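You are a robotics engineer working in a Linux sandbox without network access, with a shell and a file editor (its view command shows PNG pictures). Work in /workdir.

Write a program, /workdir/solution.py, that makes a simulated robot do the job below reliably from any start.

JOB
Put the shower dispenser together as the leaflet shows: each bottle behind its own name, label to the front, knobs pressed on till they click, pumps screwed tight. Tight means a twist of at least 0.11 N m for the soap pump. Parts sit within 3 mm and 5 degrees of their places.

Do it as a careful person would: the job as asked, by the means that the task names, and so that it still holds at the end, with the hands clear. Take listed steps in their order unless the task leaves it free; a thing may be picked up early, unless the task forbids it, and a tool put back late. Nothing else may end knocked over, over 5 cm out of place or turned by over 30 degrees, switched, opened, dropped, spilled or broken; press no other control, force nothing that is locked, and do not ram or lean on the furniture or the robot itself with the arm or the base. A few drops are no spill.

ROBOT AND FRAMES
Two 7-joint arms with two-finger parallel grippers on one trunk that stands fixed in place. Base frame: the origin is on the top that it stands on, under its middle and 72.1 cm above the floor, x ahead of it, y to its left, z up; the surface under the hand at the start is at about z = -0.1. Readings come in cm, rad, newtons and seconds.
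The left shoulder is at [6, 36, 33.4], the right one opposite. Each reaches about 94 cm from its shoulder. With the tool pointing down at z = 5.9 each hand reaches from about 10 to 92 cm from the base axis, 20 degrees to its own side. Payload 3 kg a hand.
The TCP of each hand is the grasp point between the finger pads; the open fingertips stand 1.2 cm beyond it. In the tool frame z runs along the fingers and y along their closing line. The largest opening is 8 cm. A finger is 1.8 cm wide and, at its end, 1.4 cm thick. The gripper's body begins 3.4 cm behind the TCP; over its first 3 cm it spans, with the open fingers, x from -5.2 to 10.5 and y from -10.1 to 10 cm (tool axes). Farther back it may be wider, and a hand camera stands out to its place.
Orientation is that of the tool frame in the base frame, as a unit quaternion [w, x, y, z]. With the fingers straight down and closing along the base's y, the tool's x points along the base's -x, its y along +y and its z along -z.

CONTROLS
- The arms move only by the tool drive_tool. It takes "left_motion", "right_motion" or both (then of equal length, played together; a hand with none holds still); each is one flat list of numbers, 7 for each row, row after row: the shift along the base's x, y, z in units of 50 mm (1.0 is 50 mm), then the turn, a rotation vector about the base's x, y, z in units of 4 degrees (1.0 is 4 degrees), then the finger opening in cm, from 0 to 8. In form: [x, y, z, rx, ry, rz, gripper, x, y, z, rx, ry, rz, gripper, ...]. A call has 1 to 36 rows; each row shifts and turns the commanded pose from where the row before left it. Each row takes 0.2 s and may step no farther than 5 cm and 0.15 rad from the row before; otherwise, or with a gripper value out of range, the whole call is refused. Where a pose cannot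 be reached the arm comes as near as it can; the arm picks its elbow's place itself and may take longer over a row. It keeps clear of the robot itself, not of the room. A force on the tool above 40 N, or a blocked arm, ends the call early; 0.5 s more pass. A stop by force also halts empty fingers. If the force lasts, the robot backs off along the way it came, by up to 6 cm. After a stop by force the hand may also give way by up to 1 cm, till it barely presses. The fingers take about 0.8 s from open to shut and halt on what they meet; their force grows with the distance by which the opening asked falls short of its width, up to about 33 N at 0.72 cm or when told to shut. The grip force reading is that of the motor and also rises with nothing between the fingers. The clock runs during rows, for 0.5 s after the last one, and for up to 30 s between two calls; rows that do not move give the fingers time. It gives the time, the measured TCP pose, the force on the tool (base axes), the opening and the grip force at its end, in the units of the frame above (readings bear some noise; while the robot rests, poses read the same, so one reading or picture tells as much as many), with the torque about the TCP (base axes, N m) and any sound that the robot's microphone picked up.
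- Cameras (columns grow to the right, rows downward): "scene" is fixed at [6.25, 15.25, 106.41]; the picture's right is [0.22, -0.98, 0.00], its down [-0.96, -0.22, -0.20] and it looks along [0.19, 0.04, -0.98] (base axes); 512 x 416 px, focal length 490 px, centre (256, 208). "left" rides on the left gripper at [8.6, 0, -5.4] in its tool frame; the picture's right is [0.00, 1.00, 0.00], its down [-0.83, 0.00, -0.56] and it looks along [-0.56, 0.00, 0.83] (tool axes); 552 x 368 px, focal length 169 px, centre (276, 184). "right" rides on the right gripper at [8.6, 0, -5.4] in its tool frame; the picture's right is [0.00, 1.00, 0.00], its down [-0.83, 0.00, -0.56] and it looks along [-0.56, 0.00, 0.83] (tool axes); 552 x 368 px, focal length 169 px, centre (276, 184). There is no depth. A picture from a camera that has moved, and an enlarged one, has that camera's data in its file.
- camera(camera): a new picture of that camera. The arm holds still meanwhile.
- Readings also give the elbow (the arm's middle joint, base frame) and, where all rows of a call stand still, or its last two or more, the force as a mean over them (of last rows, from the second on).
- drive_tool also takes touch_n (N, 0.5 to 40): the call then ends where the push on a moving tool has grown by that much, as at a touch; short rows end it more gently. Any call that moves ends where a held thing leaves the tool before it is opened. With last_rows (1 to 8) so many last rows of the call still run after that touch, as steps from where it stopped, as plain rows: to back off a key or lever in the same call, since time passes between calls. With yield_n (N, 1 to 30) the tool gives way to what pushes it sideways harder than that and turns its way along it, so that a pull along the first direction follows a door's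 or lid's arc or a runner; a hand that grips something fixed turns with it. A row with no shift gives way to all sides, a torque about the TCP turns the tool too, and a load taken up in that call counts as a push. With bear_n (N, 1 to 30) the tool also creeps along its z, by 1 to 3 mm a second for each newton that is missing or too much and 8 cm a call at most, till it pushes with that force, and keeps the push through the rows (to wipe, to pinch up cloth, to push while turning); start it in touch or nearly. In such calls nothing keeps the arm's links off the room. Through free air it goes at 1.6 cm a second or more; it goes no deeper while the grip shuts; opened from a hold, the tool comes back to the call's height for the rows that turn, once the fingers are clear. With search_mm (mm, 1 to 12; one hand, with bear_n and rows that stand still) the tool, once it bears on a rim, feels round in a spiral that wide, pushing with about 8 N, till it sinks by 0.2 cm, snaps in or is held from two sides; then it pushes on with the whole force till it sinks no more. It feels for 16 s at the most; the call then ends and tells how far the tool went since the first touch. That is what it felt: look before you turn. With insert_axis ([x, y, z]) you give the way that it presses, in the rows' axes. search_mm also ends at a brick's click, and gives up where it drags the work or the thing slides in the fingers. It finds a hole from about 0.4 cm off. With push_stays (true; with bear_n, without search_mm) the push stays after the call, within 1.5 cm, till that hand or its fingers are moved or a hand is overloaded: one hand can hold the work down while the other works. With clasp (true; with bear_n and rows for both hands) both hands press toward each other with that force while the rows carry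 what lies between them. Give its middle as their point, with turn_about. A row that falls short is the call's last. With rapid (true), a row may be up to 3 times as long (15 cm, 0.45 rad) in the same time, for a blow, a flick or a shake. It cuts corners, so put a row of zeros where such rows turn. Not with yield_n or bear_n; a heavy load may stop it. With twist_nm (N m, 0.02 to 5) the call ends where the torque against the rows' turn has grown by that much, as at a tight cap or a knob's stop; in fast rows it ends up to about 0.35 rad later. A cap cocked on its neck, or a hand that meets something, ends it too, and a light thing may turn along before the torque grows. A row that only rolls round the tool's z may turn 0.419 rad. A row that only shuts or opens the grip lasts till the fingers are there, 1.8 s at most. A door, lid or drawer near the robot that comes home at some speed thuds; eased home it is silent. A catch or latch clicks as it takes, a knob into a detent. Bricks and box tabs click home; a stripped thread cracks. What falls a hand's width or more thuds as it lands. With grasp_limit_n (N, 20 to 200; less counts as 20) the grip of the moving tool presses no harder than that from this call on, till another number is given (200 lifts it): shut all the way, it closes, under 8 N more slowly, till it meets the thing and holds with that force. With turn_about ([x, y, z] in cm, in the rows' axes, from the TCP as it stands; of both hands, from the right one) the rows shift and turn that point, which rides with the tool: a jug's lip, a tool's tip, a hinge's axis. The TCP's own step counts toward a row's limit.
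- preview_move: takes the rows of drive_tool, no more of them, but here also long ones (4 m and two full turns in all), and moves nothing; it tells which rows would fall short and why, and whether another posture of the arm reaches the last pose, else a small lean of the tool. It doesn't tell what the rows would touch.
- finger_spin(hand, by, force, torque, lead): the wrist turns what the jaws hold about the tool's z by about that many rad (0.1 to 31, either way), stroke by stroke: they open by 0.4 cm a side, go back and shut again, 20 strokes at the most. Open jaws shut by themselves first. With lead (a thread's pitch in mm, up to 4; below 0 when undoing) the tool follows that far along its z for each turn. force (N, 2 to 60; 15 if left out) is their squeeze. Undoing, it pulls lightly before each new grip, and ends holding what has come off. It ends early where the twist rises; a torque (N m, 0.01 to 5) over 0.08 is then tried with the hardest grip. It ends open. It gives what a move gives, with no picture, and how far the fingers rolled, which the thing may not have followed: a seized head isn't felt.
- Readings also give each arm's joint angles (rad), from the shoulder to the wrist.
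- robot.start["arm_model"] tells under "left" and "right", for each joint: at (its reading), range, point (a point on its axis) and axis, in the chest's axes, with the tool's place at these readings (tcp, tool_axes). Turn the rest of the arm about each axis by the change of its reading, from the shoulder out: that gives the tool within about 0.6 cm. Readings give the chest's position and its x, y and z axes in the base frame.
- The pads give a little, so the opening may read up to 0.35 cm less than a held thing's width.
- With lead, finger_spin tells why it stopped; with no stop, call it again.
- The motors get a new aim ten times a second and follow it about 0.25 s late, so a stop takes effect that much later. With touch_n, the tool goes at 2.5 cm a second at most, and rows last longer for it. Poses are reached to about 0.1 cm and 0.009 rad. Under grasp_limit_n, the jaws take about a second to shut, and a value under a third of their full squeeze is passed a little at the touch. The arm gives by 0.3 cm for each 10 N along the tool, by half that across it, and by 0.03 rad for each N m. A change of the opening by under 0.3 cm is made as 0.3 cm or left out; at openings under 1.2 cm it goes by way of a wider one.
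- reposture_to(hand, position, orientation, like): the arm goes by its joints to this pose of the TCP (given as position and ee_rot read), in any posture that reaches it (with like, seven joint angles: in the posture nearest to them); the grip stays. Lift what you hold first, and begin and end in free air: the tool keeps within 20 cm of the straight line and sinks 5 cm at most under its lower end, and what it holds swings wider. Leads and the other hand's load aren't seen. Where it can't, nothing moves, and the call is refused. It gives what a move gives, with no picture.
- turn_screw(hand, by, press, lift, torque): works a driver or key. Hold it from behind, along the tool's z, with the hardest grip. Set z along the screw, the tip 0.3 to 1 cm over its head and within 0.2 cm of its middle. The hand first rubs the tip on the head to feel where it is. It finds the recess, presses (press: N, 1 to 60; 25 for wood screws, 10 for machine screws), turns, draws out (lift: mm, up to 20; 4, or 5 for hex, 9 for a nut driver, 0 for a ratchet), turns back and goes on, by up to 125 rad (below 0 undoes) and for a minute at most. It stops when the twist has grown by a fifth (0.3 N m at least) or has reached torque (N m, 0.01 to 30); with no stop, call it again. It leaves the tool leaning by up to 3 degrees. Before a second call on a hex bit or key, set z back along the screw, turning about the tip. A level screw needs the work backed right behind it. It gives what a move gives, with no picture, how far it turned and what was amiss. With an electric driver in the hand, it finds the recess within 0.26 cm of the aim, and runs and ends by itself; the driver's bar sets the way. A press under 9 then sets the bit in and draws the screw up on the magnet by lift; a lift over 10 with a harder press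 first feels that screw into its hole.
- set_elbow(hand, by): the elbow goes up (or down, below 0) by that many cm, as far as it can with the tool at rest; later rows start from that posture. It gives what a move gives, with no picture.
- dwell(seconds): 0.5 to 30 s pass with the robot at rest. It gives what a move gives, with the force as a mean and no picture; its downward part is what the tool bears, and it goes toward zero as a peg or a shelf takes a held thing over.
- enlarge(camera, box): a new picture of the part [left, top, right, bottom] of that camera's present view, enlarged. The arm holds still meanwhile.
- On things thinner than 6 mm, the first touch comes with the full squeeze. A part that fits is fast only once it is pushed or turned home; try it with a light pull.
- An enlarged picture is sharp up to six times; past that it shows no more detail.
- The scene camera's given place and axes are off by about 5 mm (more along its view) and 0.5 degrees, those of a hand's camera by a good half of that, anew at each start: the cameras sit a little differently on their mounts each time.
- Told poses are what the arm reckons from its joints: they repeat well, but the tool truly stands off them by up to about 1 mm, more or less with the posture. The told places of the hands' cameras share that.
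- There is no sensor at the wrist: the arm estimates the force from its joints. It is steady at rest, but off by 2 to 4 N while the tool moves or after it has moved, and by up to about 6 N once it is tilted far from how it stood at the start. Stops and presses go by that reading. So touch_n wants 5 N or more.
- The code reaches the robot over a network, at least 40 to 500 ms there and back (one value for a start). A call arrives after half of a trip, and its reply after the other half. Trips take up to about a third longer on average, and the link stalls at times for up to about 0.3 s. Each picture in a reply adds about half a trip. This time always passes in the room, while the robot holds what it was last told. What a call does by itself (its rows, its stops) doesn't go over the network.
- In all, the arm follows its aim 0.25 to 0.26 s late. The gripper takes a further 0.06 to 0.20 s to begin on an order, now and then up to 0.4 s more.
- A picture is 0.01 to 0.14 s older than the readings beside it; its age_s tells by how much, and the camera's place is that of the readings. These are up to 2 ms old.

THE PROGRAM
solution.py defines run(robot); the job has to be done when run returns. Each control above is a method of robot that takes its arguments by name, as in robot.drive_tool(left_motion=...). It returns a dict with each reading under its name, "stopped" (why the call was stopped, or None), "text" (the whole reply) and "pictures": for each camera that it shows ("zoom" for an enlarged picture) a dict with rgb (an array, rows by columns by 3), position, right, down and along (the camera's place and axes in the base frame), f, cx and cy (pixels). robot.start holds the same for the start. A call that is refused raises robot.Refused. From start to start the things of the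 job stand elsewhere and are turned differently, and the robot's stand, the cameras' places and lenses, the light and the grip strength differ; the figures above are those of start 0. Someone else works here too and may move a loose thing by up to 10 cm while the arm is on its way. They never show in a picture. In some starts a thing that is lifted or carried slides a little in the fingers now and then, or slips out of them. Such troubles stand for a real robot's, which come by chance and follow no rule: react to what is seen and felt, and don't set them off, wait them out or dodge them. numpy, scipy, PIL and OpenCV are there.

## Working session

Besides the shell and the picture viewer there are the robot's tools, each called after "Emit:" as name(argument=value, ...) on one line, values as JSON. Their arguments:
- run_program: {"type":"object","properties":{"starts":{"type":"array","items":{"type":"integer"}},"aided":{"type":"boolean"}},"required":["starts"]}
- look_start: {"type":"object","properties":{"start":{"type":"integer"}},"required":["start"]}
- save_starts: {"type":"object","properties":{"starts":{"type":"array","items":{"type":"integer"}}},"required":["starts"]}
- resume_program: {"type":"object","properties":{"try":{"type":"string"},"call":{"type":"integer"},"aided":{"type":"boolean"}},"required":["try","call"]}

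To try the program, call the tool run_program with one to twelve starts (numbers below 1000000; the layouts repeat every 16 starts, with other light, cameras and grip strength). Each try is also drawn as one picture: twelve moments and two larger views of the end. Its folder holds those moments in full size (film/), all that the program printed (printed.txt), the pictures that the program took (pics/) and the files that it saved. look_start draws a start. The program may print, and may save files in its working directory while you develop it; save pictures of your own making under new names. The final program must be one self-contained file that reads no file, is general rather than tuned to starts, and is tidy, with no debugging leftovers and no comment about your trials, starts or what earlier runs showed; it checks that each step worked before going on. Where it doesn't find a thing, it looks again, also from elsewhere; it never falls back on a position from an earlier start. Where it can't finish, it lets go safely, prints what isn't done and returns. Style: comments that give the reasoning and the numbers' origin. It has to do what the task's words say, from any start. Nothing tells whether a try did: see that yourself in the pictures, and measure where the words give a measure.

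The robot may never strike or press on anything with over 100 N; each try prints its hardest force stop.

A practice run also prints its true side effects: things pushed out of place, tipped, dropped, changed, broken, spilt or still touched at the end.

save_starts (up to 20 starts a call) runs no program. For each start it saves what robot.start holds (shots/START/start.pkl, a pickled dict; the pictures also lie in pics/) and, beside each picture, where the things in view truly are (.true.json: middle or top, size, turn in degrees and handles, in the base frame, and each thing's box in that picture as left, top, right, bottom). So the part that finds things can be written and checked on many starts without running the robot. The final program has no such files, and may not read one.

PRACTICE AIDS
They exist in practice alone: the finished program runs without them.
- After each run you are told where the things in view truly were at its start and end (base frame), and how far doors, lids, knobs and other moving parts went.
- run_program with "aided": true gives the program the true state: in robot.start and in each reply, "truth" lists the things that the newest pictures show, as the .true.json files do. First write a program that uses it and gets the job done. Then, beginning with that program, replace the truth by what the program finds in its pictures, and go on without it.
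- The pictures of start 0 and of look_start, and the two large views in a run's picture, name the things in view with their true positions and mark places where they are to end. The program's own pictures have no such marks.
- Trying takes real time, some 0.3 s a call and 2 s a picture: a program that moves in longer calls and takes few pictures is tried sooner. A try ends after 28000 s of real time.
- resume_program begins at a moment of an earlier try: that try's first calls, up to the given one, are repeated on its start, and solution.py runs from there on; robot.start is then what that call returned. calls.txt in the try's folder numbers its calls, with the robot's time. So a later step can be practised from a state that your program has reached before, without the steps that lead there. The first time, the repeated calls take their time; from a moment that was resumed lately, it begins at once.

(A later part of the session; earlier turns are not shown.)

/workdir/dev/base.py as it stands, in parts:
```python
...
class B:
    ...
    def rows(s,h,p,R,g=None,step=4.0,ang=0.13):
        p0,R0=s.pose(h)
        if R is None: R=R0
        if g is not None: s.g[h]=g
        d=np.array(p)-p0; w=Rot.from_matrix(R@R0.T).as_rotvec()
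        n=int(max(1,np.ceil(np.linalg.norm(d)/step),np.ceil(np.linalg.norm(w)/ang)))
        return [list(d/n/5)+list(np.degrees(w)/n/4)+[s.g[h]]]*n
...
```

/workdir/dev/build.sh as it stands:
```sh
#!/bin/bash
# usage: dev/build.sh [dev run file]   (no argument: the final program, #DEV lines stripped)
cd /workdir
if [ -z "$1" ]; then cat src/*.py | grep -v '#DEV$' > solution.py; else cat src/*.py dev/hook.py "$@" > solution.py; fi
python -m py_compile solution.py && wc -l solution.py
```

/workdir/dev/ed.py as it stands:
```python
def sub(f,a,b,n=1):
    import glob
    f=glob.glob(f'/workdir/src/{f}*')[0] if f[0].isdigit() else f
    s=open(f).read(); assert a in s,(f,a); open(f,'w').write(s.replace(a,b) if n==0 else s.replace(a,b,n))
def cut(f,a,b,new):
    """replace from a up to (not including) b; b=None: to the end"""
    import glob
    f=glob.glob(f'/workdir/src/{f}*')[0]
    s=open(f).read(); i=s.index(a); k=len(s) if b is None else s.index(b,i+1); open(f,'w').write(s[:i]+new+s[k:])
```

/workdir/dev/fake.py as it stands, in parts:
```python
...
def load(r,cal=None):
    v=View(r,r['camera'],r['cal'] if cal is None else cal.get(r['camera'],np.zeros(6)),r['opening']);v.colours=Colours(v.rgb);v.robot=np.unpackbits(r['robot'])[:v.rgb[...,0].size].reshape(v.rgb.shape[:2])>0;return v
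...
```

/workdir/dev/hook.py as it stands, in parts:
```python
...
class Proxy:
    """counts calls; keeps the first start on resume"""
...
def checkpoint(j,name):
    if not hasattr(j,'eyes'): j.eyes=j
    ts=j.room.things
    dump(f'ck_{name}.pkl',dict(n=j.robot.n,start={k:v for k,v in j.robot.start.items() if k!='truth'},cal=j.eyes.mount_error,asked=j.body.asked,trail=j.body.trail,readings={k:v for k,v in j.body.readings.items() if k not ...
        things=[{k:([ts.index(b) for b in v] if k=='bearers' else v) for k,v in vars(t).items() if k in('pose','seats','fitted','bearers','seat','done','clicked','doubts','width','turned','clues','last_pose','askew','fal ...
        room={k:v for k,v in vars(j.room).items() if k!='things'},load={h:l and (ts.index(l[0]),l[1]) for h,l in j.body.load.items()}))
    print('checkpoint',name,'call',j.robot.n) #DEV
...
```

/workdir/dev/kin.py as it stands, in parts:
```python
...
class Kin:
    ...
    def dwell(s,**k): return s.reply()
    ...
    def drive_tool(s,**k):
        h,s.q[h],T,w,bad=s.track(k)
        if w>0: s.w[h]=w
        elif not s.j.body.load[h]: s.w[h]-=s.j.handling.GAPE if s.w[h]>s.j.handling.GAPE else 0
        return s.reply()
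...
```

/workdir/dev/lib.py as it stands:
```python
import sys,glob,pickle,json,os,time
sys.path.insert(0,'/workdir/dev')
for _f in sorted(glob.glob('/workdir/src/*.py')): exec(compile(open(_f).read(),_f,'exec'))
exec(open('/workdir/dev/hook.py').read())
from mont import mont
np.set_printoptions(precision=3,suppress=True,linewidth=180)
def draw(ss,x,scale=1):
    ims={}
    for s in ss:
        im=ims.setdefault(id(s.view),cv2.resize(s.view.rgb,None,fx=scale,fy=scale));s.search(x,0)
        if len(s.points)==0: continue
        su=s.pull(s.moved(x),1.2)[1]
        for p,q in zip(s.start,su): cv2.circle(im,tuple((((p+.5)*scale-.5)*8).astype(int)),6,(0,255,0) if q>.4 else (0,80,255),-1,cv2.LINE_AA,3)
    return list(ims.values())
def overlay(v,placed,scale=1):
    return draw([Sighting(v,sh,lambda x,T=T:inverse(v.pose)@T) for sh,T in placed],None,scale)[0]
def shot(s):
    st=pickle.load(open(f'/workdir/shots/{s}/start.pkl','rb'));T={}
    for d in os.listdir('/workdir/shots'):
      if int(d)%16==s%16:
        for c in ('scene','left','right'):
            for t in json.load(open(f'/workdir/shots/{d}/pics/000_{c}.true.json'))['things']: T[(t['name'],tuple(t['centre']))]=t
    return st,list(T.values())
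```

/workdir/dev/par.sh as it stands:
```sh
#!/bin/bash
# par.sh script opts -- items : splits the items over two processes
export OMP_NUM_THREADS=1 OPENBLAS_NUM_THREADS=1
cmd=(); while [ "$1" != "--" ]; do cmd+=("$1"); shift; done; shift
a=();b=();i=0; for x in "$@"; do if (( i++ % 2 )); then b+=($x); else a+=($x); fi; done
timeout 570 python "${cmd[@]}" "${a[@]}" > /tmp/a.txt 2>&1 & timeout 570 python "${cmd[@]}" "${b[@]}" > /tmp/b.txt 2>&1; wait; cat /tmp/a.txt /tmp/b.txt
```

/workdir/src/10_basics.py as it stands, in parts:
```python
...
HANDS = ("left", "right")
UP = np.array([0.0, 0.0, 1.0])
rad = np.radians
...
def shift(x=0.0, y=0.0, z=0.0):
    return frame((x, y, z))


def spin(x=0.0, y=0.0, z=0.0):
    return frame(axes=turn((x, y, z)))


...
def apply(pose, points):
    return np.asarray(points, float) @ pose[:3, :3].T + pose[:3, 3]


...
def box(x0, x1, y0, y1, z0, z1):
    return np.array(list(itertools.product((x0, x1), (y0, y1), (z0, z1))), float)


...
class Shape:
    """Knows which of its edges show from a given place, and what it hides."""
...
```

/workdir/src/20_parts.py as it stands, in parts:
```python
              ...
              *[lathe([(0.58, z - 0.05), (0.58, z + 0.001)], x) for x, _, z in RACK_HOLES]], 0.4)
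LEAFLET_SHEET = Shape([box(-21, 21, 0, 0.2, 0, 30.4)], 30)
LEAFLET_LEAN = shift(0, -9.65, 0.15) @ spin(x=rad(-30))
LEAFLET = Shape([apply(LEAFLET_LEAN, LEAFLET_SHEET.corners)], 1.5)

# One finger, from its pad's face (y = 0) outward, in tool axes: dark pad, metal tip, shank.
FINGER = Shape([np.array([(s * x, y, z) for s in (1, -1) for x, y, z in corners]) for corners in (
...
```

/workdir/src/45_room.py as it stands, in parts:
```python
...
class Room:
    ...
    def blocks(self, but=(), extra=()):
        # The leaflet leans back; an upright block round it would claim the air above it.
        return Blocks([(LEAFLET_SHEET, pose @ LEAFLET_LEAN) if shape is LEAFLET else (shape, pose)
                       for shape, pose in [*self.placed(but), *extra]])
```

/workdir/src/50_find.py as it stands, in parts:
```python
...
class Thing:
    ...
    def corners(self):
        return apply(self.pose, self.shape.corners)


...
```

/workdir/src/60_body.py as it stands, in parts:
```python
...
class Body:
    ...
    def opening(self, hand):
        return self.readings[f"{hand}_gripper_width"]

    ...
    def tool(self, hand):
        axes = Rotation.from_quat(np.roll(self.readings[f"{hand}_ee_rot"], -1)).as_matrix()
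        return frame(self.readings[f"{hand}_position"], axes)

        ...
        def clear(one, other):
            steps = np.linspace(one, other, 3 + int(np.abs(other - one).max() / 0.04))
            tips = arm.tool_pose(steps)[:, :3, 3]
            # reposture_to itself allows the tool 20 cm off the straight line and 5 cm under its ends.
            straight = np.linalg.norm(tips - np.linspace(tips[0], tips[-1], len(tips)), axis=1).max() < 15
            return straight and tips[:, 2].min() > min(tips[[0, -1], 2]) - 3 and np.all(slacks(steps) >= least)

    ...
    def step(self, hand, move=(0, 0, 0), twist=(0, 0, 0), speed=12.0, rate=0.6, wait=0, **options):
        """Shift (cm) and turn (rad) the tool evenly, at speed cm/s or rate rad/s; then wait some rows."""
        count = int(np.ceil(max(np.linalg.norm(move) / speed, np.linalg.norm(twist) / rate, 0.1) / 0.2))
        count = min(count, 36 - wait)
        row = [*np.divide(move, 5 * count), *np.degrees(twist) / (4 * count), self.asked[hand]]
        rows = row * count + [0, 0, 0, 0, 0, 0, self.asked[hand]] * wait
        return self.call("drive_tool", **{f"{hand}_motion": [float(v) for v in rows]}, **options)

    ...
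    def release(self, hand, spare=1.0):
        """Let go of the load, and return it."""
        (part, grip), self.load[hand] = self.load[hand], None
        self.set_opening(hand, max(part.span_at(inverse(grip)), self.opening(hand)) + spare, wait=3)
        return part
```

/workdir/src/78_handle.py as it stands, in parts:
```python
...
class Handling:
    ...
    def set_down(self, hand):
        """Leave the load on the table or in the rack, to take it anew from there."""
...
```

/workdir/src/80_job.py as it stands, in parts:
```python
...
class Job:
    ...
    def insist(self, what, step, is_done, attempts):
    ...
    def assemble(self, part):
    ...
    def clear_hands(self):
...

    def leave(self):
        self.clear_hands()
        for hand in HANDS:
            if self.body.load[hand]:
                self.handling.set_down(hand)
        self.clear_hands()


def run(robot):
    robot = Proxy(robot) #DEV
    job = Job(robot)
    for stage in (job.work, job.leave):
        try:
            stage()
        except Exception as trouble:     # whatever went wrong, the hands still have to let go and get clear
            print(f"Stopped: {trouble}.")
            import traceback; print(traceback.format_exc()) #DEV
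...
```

```bash
cd /workdir/dev && python - <<'EOF'
from ed import *
sub('20','''LEAFLET_SHEET = Shape([box(-21, 21, 0, 0.2, 0, 30.4)], 30)
LEAFLET_LEAN = shift(0, -9.65, 0.15) @ spin(x=rad(-30))
LEAFLET = Shape([apply(LEAFLET_LEAN, LEAFLET_SHEET.corners)], 1.5)
''','''LEAFLET_LEAN = shift(0, -9.65, 0.15) @ spin(x=rad(-30))
LEAFLET = Shape([apply(LEAFLET_LEAN, box(-21, 21, 0, 0.2, 0, 30.4))], 1.5)
LEAFLET_BERTH = Shape([box(-23, 23, -0.8, 2, 0, 32)], 30)      # it is only seen from afar, so it gets more room
''')
sub('45','(LEAFLET_SHEET, pose @ LEAFLET_LEAN)','(LEAFLET_BERTH, pose @ LEAFLET_LEAN)')
cut('80','    def leave','def run','''    def leave(self):
        """Put down whatever is still held, if need be right under the hand, and get clear."""
        body = self.body
        for hand in HANDS:
            if body.load[hand]:
                self.insist("putting down", lambda: body.load[hand] and self.handling.set_down(hand),
                            lambda: not body.load[hand], 2)
            if body.load[hand]:
                body.trail[hand].append(body.tool(hand))
                height = body.load[hand][0].corners()[:, 2].min() - self.room.level
                body.step(hand, -height * UP, touch_n=self.handling.TOUCH)
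                body.release(hand)
        self.clear_hands()


''')
EOF
cat > r3.py <<'EOF'
# practice only: lets parts fall on purpose, to exercise the recovery
DROPS={0:.0,1:.0,2:.0,3:.3,4:.5,5:1,6:.7,7:.7,8:.5,9:.5}
def run(robot):
    robot=Proxy(robot);j=Job(robot);b=j.body
    rng=np.random.default_rng(int(robot.start['pictures']['scene']['rgb'].sum())%100000+SEED)
    plan={j.kit.parts[i]:rng.choice(['lift','lift','lift','carry']) for i,p in DROPS.items() if rng.uniform()<p}
    call=b.call
    def dropping(control,**a):
        h=a.get('hand') or ('left' if 'left_motion' in a else 'right');l=b.load[h]
        if l and l[0] in plan and l[0].seat is None and control in('drive_tool','reposture_to'):
            w=b.opening(h)+1.2;key=h+'_motion';rows=np.reshape(a.get(key,np.zeros(7)),(-1,7))
            if plan[l[0]]=='lift' and rows[:,2].sum()>1 and 'touch_n' not in a:
                rows[rng.integers(len(rows)):,6]=w;robot.drive_tool(**{key:rows.ravel().tolist()})
            elif control=='reposture_to':
                call(control,**a);robot.drive_tool(**{key:[0,0,0,0,0,0,w]*2})
            else: return call(control,**a)
            print('INDUCED',l[0].name,plan.pop(l[0]),'call',robot.n) #DEV
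            robot.dwell(seconds=1);control,a='drive_tool',{key:[0.]*7*3}
        return call(control,**a)
    b.call=dropping;j.ATTEMPTS=6
    j.insist("looking round",j.survey.begin,lambda:j.room.bar_rest is not None,4)
    for i,p in enumerate(j.kit.parts):
        checkpoint(j,i)
        try:
            if not j.assemble(p):
                j.leave()
                if i<5: break
                if p.pose is None and p in j.kit.pumps: j.kit.pumps.remove(p)
        except Exception:
            import traceback;print(traceback.format_exc()) #DEV
            print('CRASH');j.leave()
    j.leave();print('missing',[p.name for p in j.kit.parts if not p.done])
SEED=0
_print=print
def print(*a,**k):
    if 'file' in k: return builtins.print(*a,**k)
    builtins.print(*a,file=_log,flush=True)
    if a[0] in('missing','CRASH'): builtins.print(*a)
EOF
./par.sh kin.py -- 0 1 2 3 4 5 6 7 8 9 10 11 12 13 14 15 | cut -c1-200
```

```text
0 OK di r1.1 | bo l1.4 | bo l3.1 | bo l2.0 | ba l0.5 | kn r0.2 | kn r2.0 | pu r0.1 | pu r0.1 | pu l0.3 [301 calls 47 swings 21s]
2 OK di l1.6 | bo r0.2 | bo r0.1 | bo l0.3 | ba l0.3 | kn l2.5 | kn r1.7 | pu r0.1 | pu r0.2 | pu r0.2 [290 calls 40 swings 17s]
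4 OK di r5.2 | bo r0.1 | bo r0.1 | bo l0.2 | ba l0.2 | kn l0.3 | kn r2.5 | pu r0.6 | pu r0.6 | pu r0.3 [293 calls 41 swings 31s]
6 OK di l2.4 | bo r0.2 | bo r0.1 | bo l0.4 | ba l0.2 | kn l2.2 | kn l2.2 | pu r0.7 | pu r0.7 | pu r1.0 [297 calls 43 swings 25s]
8 OK di l2.2 | bo r0.3 | bo r0.1 | bo l0.1 | ba l0.2 | kn l0.9 | kn r1.7 | pu r0.6 | pu r0.4 | pu r0.2 [293 calls 41 swings 20s]
10 OK di r7.3 | bo r0.2 | bo r0.1 | bo l0.1 | ba l0.2 | kn l1.7 | kn r3.6 r3.8 | pu r1.4 | pu r1.1 | pu r0.6 [291 calls 39 swings 29s]
12 OK di l3.1 | bo r0.5 | bo r0.4 | bo r0.1 | ba l0.2 | kn l0.1 | kn r2.8 | pu r0.2 | pu r0.2 | pu r0.5 [290 calls 42 swings 23s]
14 OK di l3.5 | bo r1.6 | bo r0.4 | bo l0.3 | ba l0.2 | kn l1.0 | kn r2.0 | pu r0.6 | pu r1.3 | pu r1.6 [301 calls 44 swings 19s]
1 OK di r0.7 | bo l2.7 | bo l1.1 | bo r2.4 | ba l0.7 | kn r3.9 | kn r0.4 | pu r0.0 | pu r0.1 | pu r0.3 [297 calls 45 swings 23s]
3 OK di r3.9 | bo l0.2 | bo r0.4 | bo r0.1 | ba l1.3 | kn r1.4 | kn r1.1 | pu r0.1 | pu r0.5 | pu r0.8 [289 calls 41 swings 16s]
5 OK di r3.5 l0.8 | bo l0.3 | bo l1.3 | bo l0.1 | ba l5.5 | kn l4.5 | kn r4.7 | pu r1.7 | pu r1.8 | pu r1.9 [333 calls 58 swings 40s]
7 OK di r6.6 | bo r0.6 | bo r1.6 | bo l0.1 | ba l0.1 | kn r6.0 | kn r4.6 | pu r1.7 | pu r1.8 | pu r1.9 [307 calls 44 swings 63s]
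9 OK di l2.0 | bo r2.3 | bo r2.8 n l3.6 n r3.2 n l4.3 n r4.7 n l4.0 n r4.9 n n n r1.0 | bo l1.1 | ba r2.0 | kn r4.1 | kn r0.5 | pu l0.2 | pu l0.4 | pu r1.1 [333 calls 67 swings 58s]
11 OK di l2.9 | bo l0.0 | bo l0.0 | bo l0.1 | ba l0.2 | kn l0.7 | kn r2.4 | pu r0.4 | pu r0.6 | pu r1.2 [292 calls 38 swings 21s]
13 OK di r5.3 | bo l0.6 | bo r1.2 | bo l0.1 | ba l0.2 | kn l1.2 | kn l1.0 | pu r0.8 | pu r1.3 | pu r1.6 [298 calls 42 swings 26s]
15 OK di l3.7 | bo l0.6 | bo r0.4 | bo l0.1 | ba l0.2 | kn r1.2 | kn r2.1 | pu r0.1 | pu r0.2 | pu r0.2 [291 calls 43 swings 17s]
```

```bash
cd /workdir; dev/build.sh dev/r3.py
```

```text
2646 solution.py
```

Emit:
run_program(starts=[0,2,3,4,8,9,12,13], aided=true)

```text
start 0: the program ran to its end; ended at 1908 s after 1056 calls; force stops 0; side effects: none; picture: runs/032_start0/film.png
truly, at the start (base frame, cm): dispenser caddy middle [39.4, 28.3, 5.9], turned -102.0 degrees; drip dish middle [16.3, 7.1, 0.6], turned -77.0 degrees; shampoo bottle middle [28.1, 55.7, 5.8], turned -43.0 degrees; conditioner bottle middle [14.3, 57.1, 5.8], turned -129.0 degrees; body wash bottle middle [28.8, 44.9, 5.8], turned -89.0 degrees; locking bar middle [37.1, 56.2, 1.2], turned -84.0 degrees; lock knob middle [23.1, 6.1, 0.9], turned -102.0 degrees; lock knob middle [36.1, -1.5, 0.9], turned -98.0 degrees; soap pump middle [41.9, 6.4, 7.1], turned -84.0 degrees; soap pump middle [42.6, -0.5, 7.1], turned -84.0 degrees; soap pump middle [43.3, -7.5, 7.1], turned -84.0 degrees; leaflet middle [59.0, 33.9, 13.1], turned -85.0 degrees
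truly, at the end (base frame, cm): dispenser caddy middle [39.4, 28.3, 5.9], turned -102.0 degrees; drip dish middle [36.7, 28.9, 1.4], turned 78.0 degrees; shampoo bottle middle [43.0, 34.5, 6.6], turned -102.0 degrees; conditioner bottle middle [41.6, 27.9, 6.6], turned -103.0 degrees; body wash bottle middle [40.1, 21.2, 6.6], turned -103.0 degrees; locking bar middle [41.6, 27.8, 10.1], turned -102.0 degrees; lock knob middle [39.4, 17.3, 11.5], turned -109.0 degrees; lock knob middle [43.8, 38.4, 11.5], turned 63.0 degrees; soap pump middle [39.2, 21.4, 8.6], turned -103.0 degrees; soap pump middle [36.9, 25.7, 13.0], turned -117.0 degrees; soap pump middle [40.6, 28.1, 8.6], turned -103.0 degrees; leaflet middle [59.0, 33.9, 13.1], turned -85.0 degrees
missing ['second pump']

start 2: the program ran to its end; ended at 3563 s after 1960 calls; force stops 0; side effects: none; picture: runs/032_start2/film.png
truly, at the start (base frame, cm): dispenser caddy middle [40.7, -19.9, 5.7], turned -82.0 degrees; drip dish middle [29.3, -40.5, 0.4], turned -75.0 degrees; shampoo bottle middle [23.4, 5.8, 5.6], turned -66.0 degrees; conditioner bottle middle [26.1, 17.1, 5.6], turned -66.0 degrees; body wash bottle middle [15.9, -12.8, 5.6], turned -105.0 degrees; locking bar middle [39.6, 8.2, 1.0], turned -84.0 degrees; lock knob middle [38.3, -38.4, 0.7], turned -95.0 degrees; lock knob middle [39.3, -51.8, 0.7], turned -117.0 degrees; soap pump middle [44.9, -41.6, 6.9], turned -84.0 degrees; soap pump middle [45.7, -48.5, 6.9], turned -84.0 degrees; soap pump middle [46.4, -55.5, 6.9], turned -84.0 degrees; leaflet middle [59.2, -25.0, 12.9], turned -84.0 degrees
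truly, at the end (base frame, cm): dispenser caddy middle [40.7, -19.9, 5.7], turned -81.0 degrees; drip dish middle [38.1, -21.0, 1.5], turned 99.0 degrees; shampoo bottle middle [41.9, -12.8, 6.4], turned -83.0 degrees; conditioner bottle middle [42.9, -19.5, 6.4], turned -83.0 degrees; body wash bottle middle [43.9, -26.3, 6.4], turned -83.0 degrees; locking bar middle [42.9, -19.5, 9.9], turned -82.0 degrees; lock knob middle [48.9, -28.4, 0.6], turned 1.0 degrees; soap pump middle [41.9, -19.7, 8.4], turned -82.0 degrees; soap pump middle [43.0, -26.4, 8.4], turned -82.0 degrees; soap pump middle [40.9, -12.9, 8.4], turned -83.0 degrees; leaflet middle [59.2, -25.0, 12.9], turned -84.0 degrees
missing ['first knob', 'second knob']

start 3: the program ran to its end; ended at 1036 s after 636 calls; force stops 0; side effects: none; picture: runs/032_start3/film.png
truly, at the start (base frame, cm): dispenser caddy middle [39.1, -25.3, 5.6], turned -94.0 degrees; drip dish middle [23.6, -50.3, 0.4], turned -57.0 degrees; shampoo bottle middle [16.3, -5.7, 5.6], turned -70.0 degrees; conditioner bottle middle [30.5, 14.1, 5.6], turned -106.0 degrees; body wash bottle middle [29.0, -2.5, 5.6], turned -113.0 degrees; locking bar middle [41.3, 6.2, 0.9], turned -87.0 degrees; lock knob middle [33.4, -46.6, 0.6], turned -102.0 degrees; lock knob middle [34.2, -55.7, 0.6], turned -62.0 degrees; soap pump middle [42.8, -44.5, 6.9], turned -89.0 degrees; soap pump middle [42.9, -51.5, 6.9], turned -89.0 degrees; soap pump middle [43.1, -58.4, 6.9], turned -89.0 degrees; leaflet middle [63.2, -15.7, 12.9], turned -80.0 degrees
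truly, at the end (base frame, cm): dispenser caddy middle [39.1, -25.3, 5.6], turned -94.0 degrees; drip dish middle [36.4, -25.2, 1.2], turned 86.0 degrees; shampoo bottle middle [41.8, -18.7, 6.4], turned -95.0 degrees; conditioner bottle middle [41.4, -25.5, 6.4], turned -95.0 degrees; body wash bottle middle [40.9, -32.3, 6.4], turned -95.0 degrees; locking bar middle [41.4, -25.5, 9.9], turned -94.0 degrees; lock knob middle [37.9, -42.3, 0.6], turned 88.0 degrees; lock knob middle [42.1, -14.7, 11.3], turned 22.0 degrees; soap pump middle [40.8, -18.7, 8.4], turned -94.0 degrees; soap pump middle [40.4, -25.4, 8.4], turned -94.0 degrees; soap pump middle [39.9, -32.2, 8.4], turned -96.0 degrees; leaflet middle [63.2, -15.7, 12.9], turned -80.0 degrees
missing ['second knob']

start 4: the program ran to its end; ended at 1142 s after 676 calls; force stops 6, the hardest at 109 N; side effects: none; picture: runs/032_start4/film.png
truly, at the start (base frame, cm): dispenser caddy middle [39.7, -20.9, 6.0], turned -63.0 degrees; drip dish middle [21.3, -45.5, 0.7], turned -73.0 degrees; shampoo bottle middle [31.1, 10.2, 5.9], turned -77.0 degrees; conditioner bottle middle [19.7, 11.1, 5.9], turned -118.0 degrees; body wash bottle middle [22.7, -3.3, 5.9], turned -79.0 degrees; locking bar middle [44.3, 10.0, 1.3], turned -96.0 degrees; lock knob middle [23.1, -30.2, 1.0], turned -125.0 degrees; lock knob middle [29.9, -47.1, 1.0], turned -107.0 degrees; soap pump middle [39.5, -40.5, 7.2], turned -95.0 degrees; soap pump middle [38.8, -47.5, 7.2], turned -95.0 degrees; soap pump middle [38.2, -54.5, 7.2], turned -95.0 degrees; leaflet middle [63.5, -32.3, 13.2], turned -95.0 degrees
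truly, at the end (base frame, cm): dispenser caddy middle [39.7, -20.9, 6.0], turned -63.0 degrees; drip dish middle [37.2, -22.1, 1.5], turned 117.0 degrees; shampoo bottle middle [38.7, -13.8, 6.7], turned -65.0 degrees; conditioner bottle middle [41.8, -19.8, 6.7], turned -65.0 degrees; body wash bottle middle [44.8, -25.9, 6.7], turned -65.0 degrees; locking bar middle [41.7, -19.8, 10.2], turned -63.0 degrees; lock knob middle [36.9, -10.2, 11.6], turned -131.0 degrees; lock knob middle [56.2, -0.5, 0.9], turned 65.0 degrees; soap pump middle [40.8, -20.3, 8.7], turned -65.0 degrees; soap pump middle [37.8, -14.2, 8.7], turned -65.0 degrees; soap pump middle [43.9, -26.4, 8.7], turned -65.0 degrees; leaflet middle [63.5, -32.3, 13.2], turned -95.0 degrees
missing ['first knob']

start 8: the program ran to its end; ended at 1412 s after 915 calls; force stops 0; side effects: none; picture: runs/032_start8/film.png
truly, at the start (base frame, cm): dispenser caddy middle [40.2, -17.0, 6.0], turned -62.0 degrees; drip dish middle [25.0, -39.6, 0.7], turned -99.0 degrees; shampoo bottle middle [14.1, 10.0, 5.9], turned -45.0 degrees; conditioner bottle middle [28.1, 12.0, 5.9], turned -112.0 degrees; body wash bottle middle [20.8, -5.3, 5.9], turned -48.0 degrees; locking bar middle [37.4, 12.0, 1.3], turned -86.0 degrees; lock knob middle [33.9, -34.9, 1.0], turned -89.0 degrees; lock knob middle [32.4, -46.9, 1.0], turned -60.0 degrees; soap pump middle [40.9, -37.9, 7.2], turned -86.0 degrees; soap pump middle [41.4, -44.9, 7.2], turned -86.0 degrees; soap pump middle [41.8, -51.9, 7.2], turned -86.0 degrees; leaflet middle [61.7, -17.3, 13.2], turned -86.0 degrees
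truly, at the end (base frame, cm): dispenser caddy middle [40.2, -17.0, 6.0], turned -62.0 degrees; drip dish middle [37.8, -18.3, 1.5], turned -62.0 degrees; shampoo bottle middle [39.1, -9.9, 6.7], turned -63.0 degrees; conditioner bottle middle [42.2, -15.9, 6.7], turned -64.0 degrees; body wash bottle middle [45.4, -21.9, 6.7], turned -64.0 degrees; locking bar middle [42.2, -16.0, 10.2], turned -62.0 degrees; lock knob middle [37.2, -6.4, 11.6], turned -116.0 degrees; lock knob middle [47.3, -25.4, 11.6], turned -17.0 degrees; soap pump middle [72.2, -47.5, 1.3], turned -128.0 degrees; soap pump middle [41.3, -16.4, 8.7], turned -63.0 degrees; soap pump middle [44.5, -22.4, 8.7], turned -64.0 degrees; leaflet middle [61.7, -17.3, 13.2], turned -86.0 degrees
missing ['first pump']

start 9: the program ran to its end; ended at 251 s after 127 calls; force stops 0; side effects: none; picture: runs/032_start9/film.png
truly, at the start (base frame, cm): dispenser caddy middle [26.9, -14.1, 5.6], turned -53.0 degrees; drip dish middle [33.3, -41.6, 0.3], turned -73.0 degrees; shampoo bottle middle [6.1, 9.6, 5.5], turned -8.0 degrees; conditioner bottle middle [-3.8, 19.7, 5.5], turned -77.0 degrees; body wash bottle middle [5.6, -10.1, 5.5], turned -34.0 degrees; locking bar middle [12.8, 15.5, 0.9], turned -42.0 degrees; lock knob middle [42.9, -26.8, 0.6], turned -42.0 degrees; lock knob middle [43.8, -34.7, 0.6], turned -44.0 degrees; soap pump middle [46.3, -21.3, 6.8], turned -47.0 degrees; soap pump middle [51.0, -26.5, 6.8], turned -47.0 degrees; soap pump middle [55.8, -31.6, 6.8], turned -47.0 degrees; leaflet middle [44.0, 5.2, 12.9], turned -50.0 degrees
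truly, at the end (base frame, cm): dispenser caddy middle [26.9, -14.1, 5.6], turned -53.0 degrees; drip dish middle [20.2, -18.6, 0.3], turned -53.0 degrees; shampoo bottle middle [6.1, 9.6, 5.5], turned -8.0 degrees; conditioner bottle middle [-3.8, 19.7, 5.5], turned -77.0 degrees; body wash bottle middle [5.6, -10.1, 5.5], turned -34.0 degrees; locking bar middle [12.8, 15.5, 0.9], turned -42.0 degrees; lock knob middle [42.9, -26.8, 0.6], turned -42.0 degrees; lock knob middle [43.8, -34.7, 0.6], turned -44.0 degrees; soap pump middle [46.3, -21.3, 6.8], turned -47.0 degrees; soap pump middle [51.0, -26.5, 6.8], turned -47.0 degrees; soap pump middle [55.8, -31.6, 6.8], turned -47.0 degrees; leaflet middle [44.0, 5.2, 12.9], turned -50.0 degrees
missing ['drip dish', 'shampoo bottle', 'conditioner bottle', 'body wash bottle', 'locking bar', 'first knob', 'second knob', 'first pump', 'second pump', 'third pump']

start 12: the program ran to its end; ended at 1282 s after 806 calls; force stops 0; side effects: none; picture: runs/032_start12/film.png
truly, at the start (base frame, cm): dispenser caddy middle [38.9, -13.1, 5.2], turned -110.0 degrees; drip dish middle [19.8, -33.3, 0.0], turned -58.0 degrees; shampoo bottle middle [18.7, 4.0, 5.2], turned -109.0 degrees; conditioner bottle middle [35.6, 21.9, 5.2], turned -112.0 degrees; body wash bottle middle [29.0, 9.6, 5.2], turned -81.0 degrees; locking bar middle [43.1, 14.1, 0.5], turned -87.0 degrees; lock knob middle [29.3, -32.0, 0.2], turned -92.0 degrees; lock knob middle [23.5, -45.7, 0.2], turned -107.0 degrees; soap pump middle [42.8, -36.4, 6.5], turned -90.0 degrees; soap pump middle [42.8, -43.4, 6.5], turned -90.0 degrees; soap pump middle [42.9, -50.4, 6.5], turned -90.0 degrees; leaflet middle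 [66.3, -13.4, 12.5], turned -87.0 degrees
truly, at the end (base frame, cm): dispenser caddy middle [38.9, -13.1, 5.2], turned -110.0 degrees; drip dish middle [36.2, -12.4, 1.0], turned 70.0 degrees; shampoo bottle middle [43.3, -7.5, 6.0], turned -111.0 degrees; conditioner bottle middle [41.0, -13.9, 6.0], turned -111.0 degrees; body wash bottle middle [38.7, -20.3, 6.0], turned -111.0 degrees; locking bar middle [40.9, -13.9, 9.5], turned -110.0 degrees; lock knob middle [37.3, -24.0, 10.9], turned -52.0 degrees; lock knob middle [44.7, -3.7, 11.0], turned -7.0 degrees; soap pump middle [40.1, -13.5, 8.0], turned -112.0 degrees; soap pump middle [37.8, -19.9, 8.0], turned -111.0 degrees; soap pump middle [42.4, -7.1, 8.0], turned -110.0 degrees; leaflet middle [66.3, -13.4, 12.5], turned -87.0 degrees
missing []

start 13: the program ran to its end; ended at 2305 s after 1479 calls; force stops 0; side effects: none; picture: runs/032_start13/film.png
truly, at the start (base frame, cm): dispenser caddy middle [32.2, -19.0, 5.2], turned -80.0 degrees; drip dish middle [21.5, -50.3, 0.0], turned -104.0 degrees; shampoo bottle middle [27.9, 7.9, 5.2], turned -99.0 degrees; conditioner bottle middle [15.4, 7.2, 5.2], turned -127.0 degrees; body wash bottle middle [17.2, -11.4, 5.2], turned -60.0 degrees; locking bar middle [37.3, 8.7, 0.5], turned -92.0 degrees; lock knob middle [32.3, -35.0, 0.2], turned -100.0 degrees; lock knob middle [28.6, -39.1, 0.2], turned -105.0 degrees; soap pump middle [40.5, -41.4, 6.5], turned -87.0 degrees; soap pump middle [40.9, -48.4, 6.5], turned -87.0 degrees; soap pump middle [41.3, -55.4, 6.5], turned -87.0 degrees; leaflet middle [62.1, -29.9, 12.5], turned -81.0 degrees
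truly, at the end (base frame, cm): dispenser caddy middle [32.2, -19.0, 5.2], turned -80.0 degrees; drip dish middle [29.4, -19.6, 0.8], turned 100.0 degrees; shampoo bottle middle [33.2, -11.9, 6.0], turned -81.0 degrees; conditioner bottle middle [34.4, -18.6, 6.0], turned -81.0 degrees; body wash bottle middle [35.6, -25.3, 6.0], turned -81.0 degrees; locking bar middle [34.4, -18.7, 9.5], turned -80.0 degrees; lock knob middle [32.5, -8.0, 10.9], turned -5.0 degrees; soap pump middle [32.2, -12.1, 8.0], turned -83.0 degrees; soap pump middle [33.4, -18.8, 8.0], turned -81.0 degrees; soap pump middle [34.6, -25.5, 8.0], turned -81.0 degrees; leaflet middle [62.1, -29.9, 12.5], turned -81.0 degrees
missing ['second knob']
```

```bash
cd /workdir
grep -n "passed its limit" runs/032_start4/trace.txt | sed -e 's/ F \[.*stopped/ stopped/' | cut -c1-260; sed -n '/^checkpoint 5/,/^checkpoint 6 /p' runs/032_start4/log.txt | grep -v "trial\|^checkpoint\|legs" | cut -c1-150 | head -40; echo; sed -n '/^checkpoint 0/,$p' runs/032_start9/log.txt | grep -v "trial\|^checkpoint\|legs" | cut -c1-150 | head -40
```

```text
333:295 464.9 reposture_to {'hand': 'right', 'position': [56.74, -60.66, 16.73], 'like': [-1.39, 0.74, 1.11, 1.9, 2.4, -0.48, -3.55]} -> [35.46, -54.3, 10.73] stopped (right hand): the force on the tool passed its limit at 60 N (the readings are from after the
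334:296 467.2 reposture_to {'hand': 'right', 'position': [49.77, -58.69, 24.77], 'like': [-1.86, 0.49, 1.61, 2.26, 2.18, -0.48, -3.55]} -> [37.3, -55.93, 12.51] stopped (right hand): the force on the tool passed its limit at 109 N (the readings are from after 
335:297 470.2 reposture_to {'hand': 'right', 'position': [45.33, -27.05, 20.76], 'like': [-1.17, 0.19, 1.5, 2.35, 2.76, -0.48, -3.02]} -> [38.36, -54.48, 13.51] stopped (right hand): the force on the tool passed its limit at 70 N (the readings are from after t
336:298 473.7 reposture_to {'hand': 'right', 'position': [49.73, -22.06, 17.87], 'like': [-0.3, 0.29, 0.71, 2.16, 2.76, -0.48, -2.91]} -> [38.32, -54.44, 13.55] stopped (right hand): the force on the tool passed its limit at 48 N (the readings are from after t
337:299 476.0 reposture_to {'hand': 'right', 'position': [45.11, -23.39, 23.85], 'like': [-1.44, 0.27, 1.84, 2.35, 2.76, -0.48, -3.13]} -> [38.31, -54.38, 13.5] stopped (right hand): the force on the tool passed its limit at 57 N (the readings are from after t
338:300 479.9 reposture_to {'hand': 'right', 'position': [58.42, -29.2, 25.07], 'like': [-0.72, 0.3, 0.98, 2.01, 2.68, -0.48, -3.55]} -> [38.36, -54.5, 13.53] stopped (right hand): the force on the tool passed its limit at 48 N (the readings are from after the
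take first knob right 2.66 [0.00 0.00 1.50 yaw 180.0 tilt 180.0] [-1.14  0.34  0.34  2.83 -1.7   0.11  0.9 ]
   preview right hand would fall short: row 4 (row 4: the arm would meet the robot's body; short by 2.1 cm and 0.035 rad; another posture of the arm r
take first knob right 2.7 [0.00 0.00 1.50 yaw 160.0 tilt 180.0] [-0.74  0.33  0.52  2.97  0.94 -0.2  -0.79]
take first knob right 2.82 [0.00 0.00 1.50 yaw 170.0 tilt 180.0] [-0.23  0.33  0.12  2.81  1.74 -0.04 -1.65]
find first knob 0.84 [29.80 -47.15 0.14 yaw -3.7 tilt 0.0]
   width 1.76
INDUCED first knob lift call 290
   grip [ 0.06 -0.04 -0.01] [ 0.05 -1.22 -0.  ] 0.86
   POSTURE [-1.39  0.74  1.11  1.9   2.4  -0.48 -3.55] [-1.76  0.71  1.13  2.31  2.7  -0.59 -3.59]
first knob: stopped (right hand): the force on the tool passed its limit at 60 N (the readings are from after the stop); the commanded pose is now the
TROUBLE at call 295
   POSTURE [-1.86  0.49  1.61  2.26  2.18 -0.48 -3.55] [-1.72  0.61  1.15  2.29  2.68 -0.58 -3.66]
first knob: stopped (right hand): the force on the tool passed its limit at 109 N (the readings are from after the stop); the commanded pose is now th
TROUBLE at call 296
   POSTURE [-1.17  0.19  1.5   2.35  2.76 -0.48 -3.02] [-1.65  0.56  1.16  2.3   2.66 -0.59 -3.57]
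first knob: stopped (right hand): the force on the tool passed its limit at 70 N (the readings are from after the stop); the commanded pose is now the
TROUBLE at call 297
   POSTURE [-0.3   0.29  0.71  2.16  2.76 -0.48 -2.91] [-1.6   0.52  1.11  2.29  2.71 -0.58 -3.6 ]
first knob: stopped (right hand): the force on the tool passed its limit at 48 N (the readings are from after the stop); the commanded pose is now the
TROUBLE at call 298
   POSTURE [-1.44  0.27  1.84  2.35  2.76 -0.48 -3.13] [-1.6   0.51  1.11  2.3   2.7  -0.58 -3.58]
first knob: stopped (right hand): the force on the tool passed its limit at 57 N (the readings are from after the stop); the commanded pose is now the
TROUBLE at call 299
   POSTURE [-0.72  0.3   0.98  2.01  2.68 -0.48 -3.55] [-1.58  0.51  1.11  2.3   2.67 -0.59 -3.56]
first knob: stopped (right hand): the force on the tool passed its limit at 48 N (the readings are from after the stop); the commanded pose is now the
TROUBLE at call 300
   station [55.68 -0.35 0.13 yaw 176.8 tilt 0.0]
   grip [-0.51  0.01  0.84] [-0.23 50.98 -0.09] 0.56
putting down: the first knob has slid in the fingers, so its way is planned anew
TROUBLE at call 311
putting down: the first knob cannot be brought to its place as it is held
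TROUBLE at call 312

take drip dish left 2.19 [3.50 1.85 1.80 yaw -0.0 tilt 171.4] [ 1.21  1.15  0.07  1.12 -0.09  0.73  0.02]
find drip dish 0.48 [33.40 -41.49 -0.30 yaw 107.1 tilt 0.0]
   width 0.2
drip dish: the drip dish slipped out of the fingers
TROUBLE at call 59
seek drip dish 0.63 [35.04 -41.25 -0.29 yaw 106.2 tilt 0.0]
examined drip dish 0.73 [34.94 -41.25 -0.30 yaw 106.0 tilt 1.5]
take drip dish left 2.51 [3.50 1.85 1.80 yaw 180.0 tilt 171.4] [ 1.06  1.17  0.26  1.1  -0.32  0.75 -3.07]
find drip dish 0.68 [35.09 -41.36 -0.28 yaw 106.1 tilt 0.0]
   width 0.2
   grip [-0.07  0.11 -0.01] [-0.03  0.18 -0.03] 0.77
drip dish: the drip dish slipped out of the fingers
TROUBLE at call 100
seek drip dish 0.68 [20.34 -18.75 -0.29 yaw 127.2 tilt 0.0]
examined drip dish 0.66 [20.44 -18.50 1.15 yaw -52.6 tilt 167.0]
drip dish: the drip dish is out of reach
TROUBLE at call 127
drip dish: the drip dish is out of reach
TROUBLE at call 127
drip dish: the drip dish is out of reach
TROUBLE at call 127
drip dish: the drip dish is out of reach
TROUBLE at call 127
missing ['drip dish', 'shampoo bottle', 'conditioner bottle', 'body wash bottle', 'locking bar', 'first knob', 'second knob', 'first pump', 'second pu
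```

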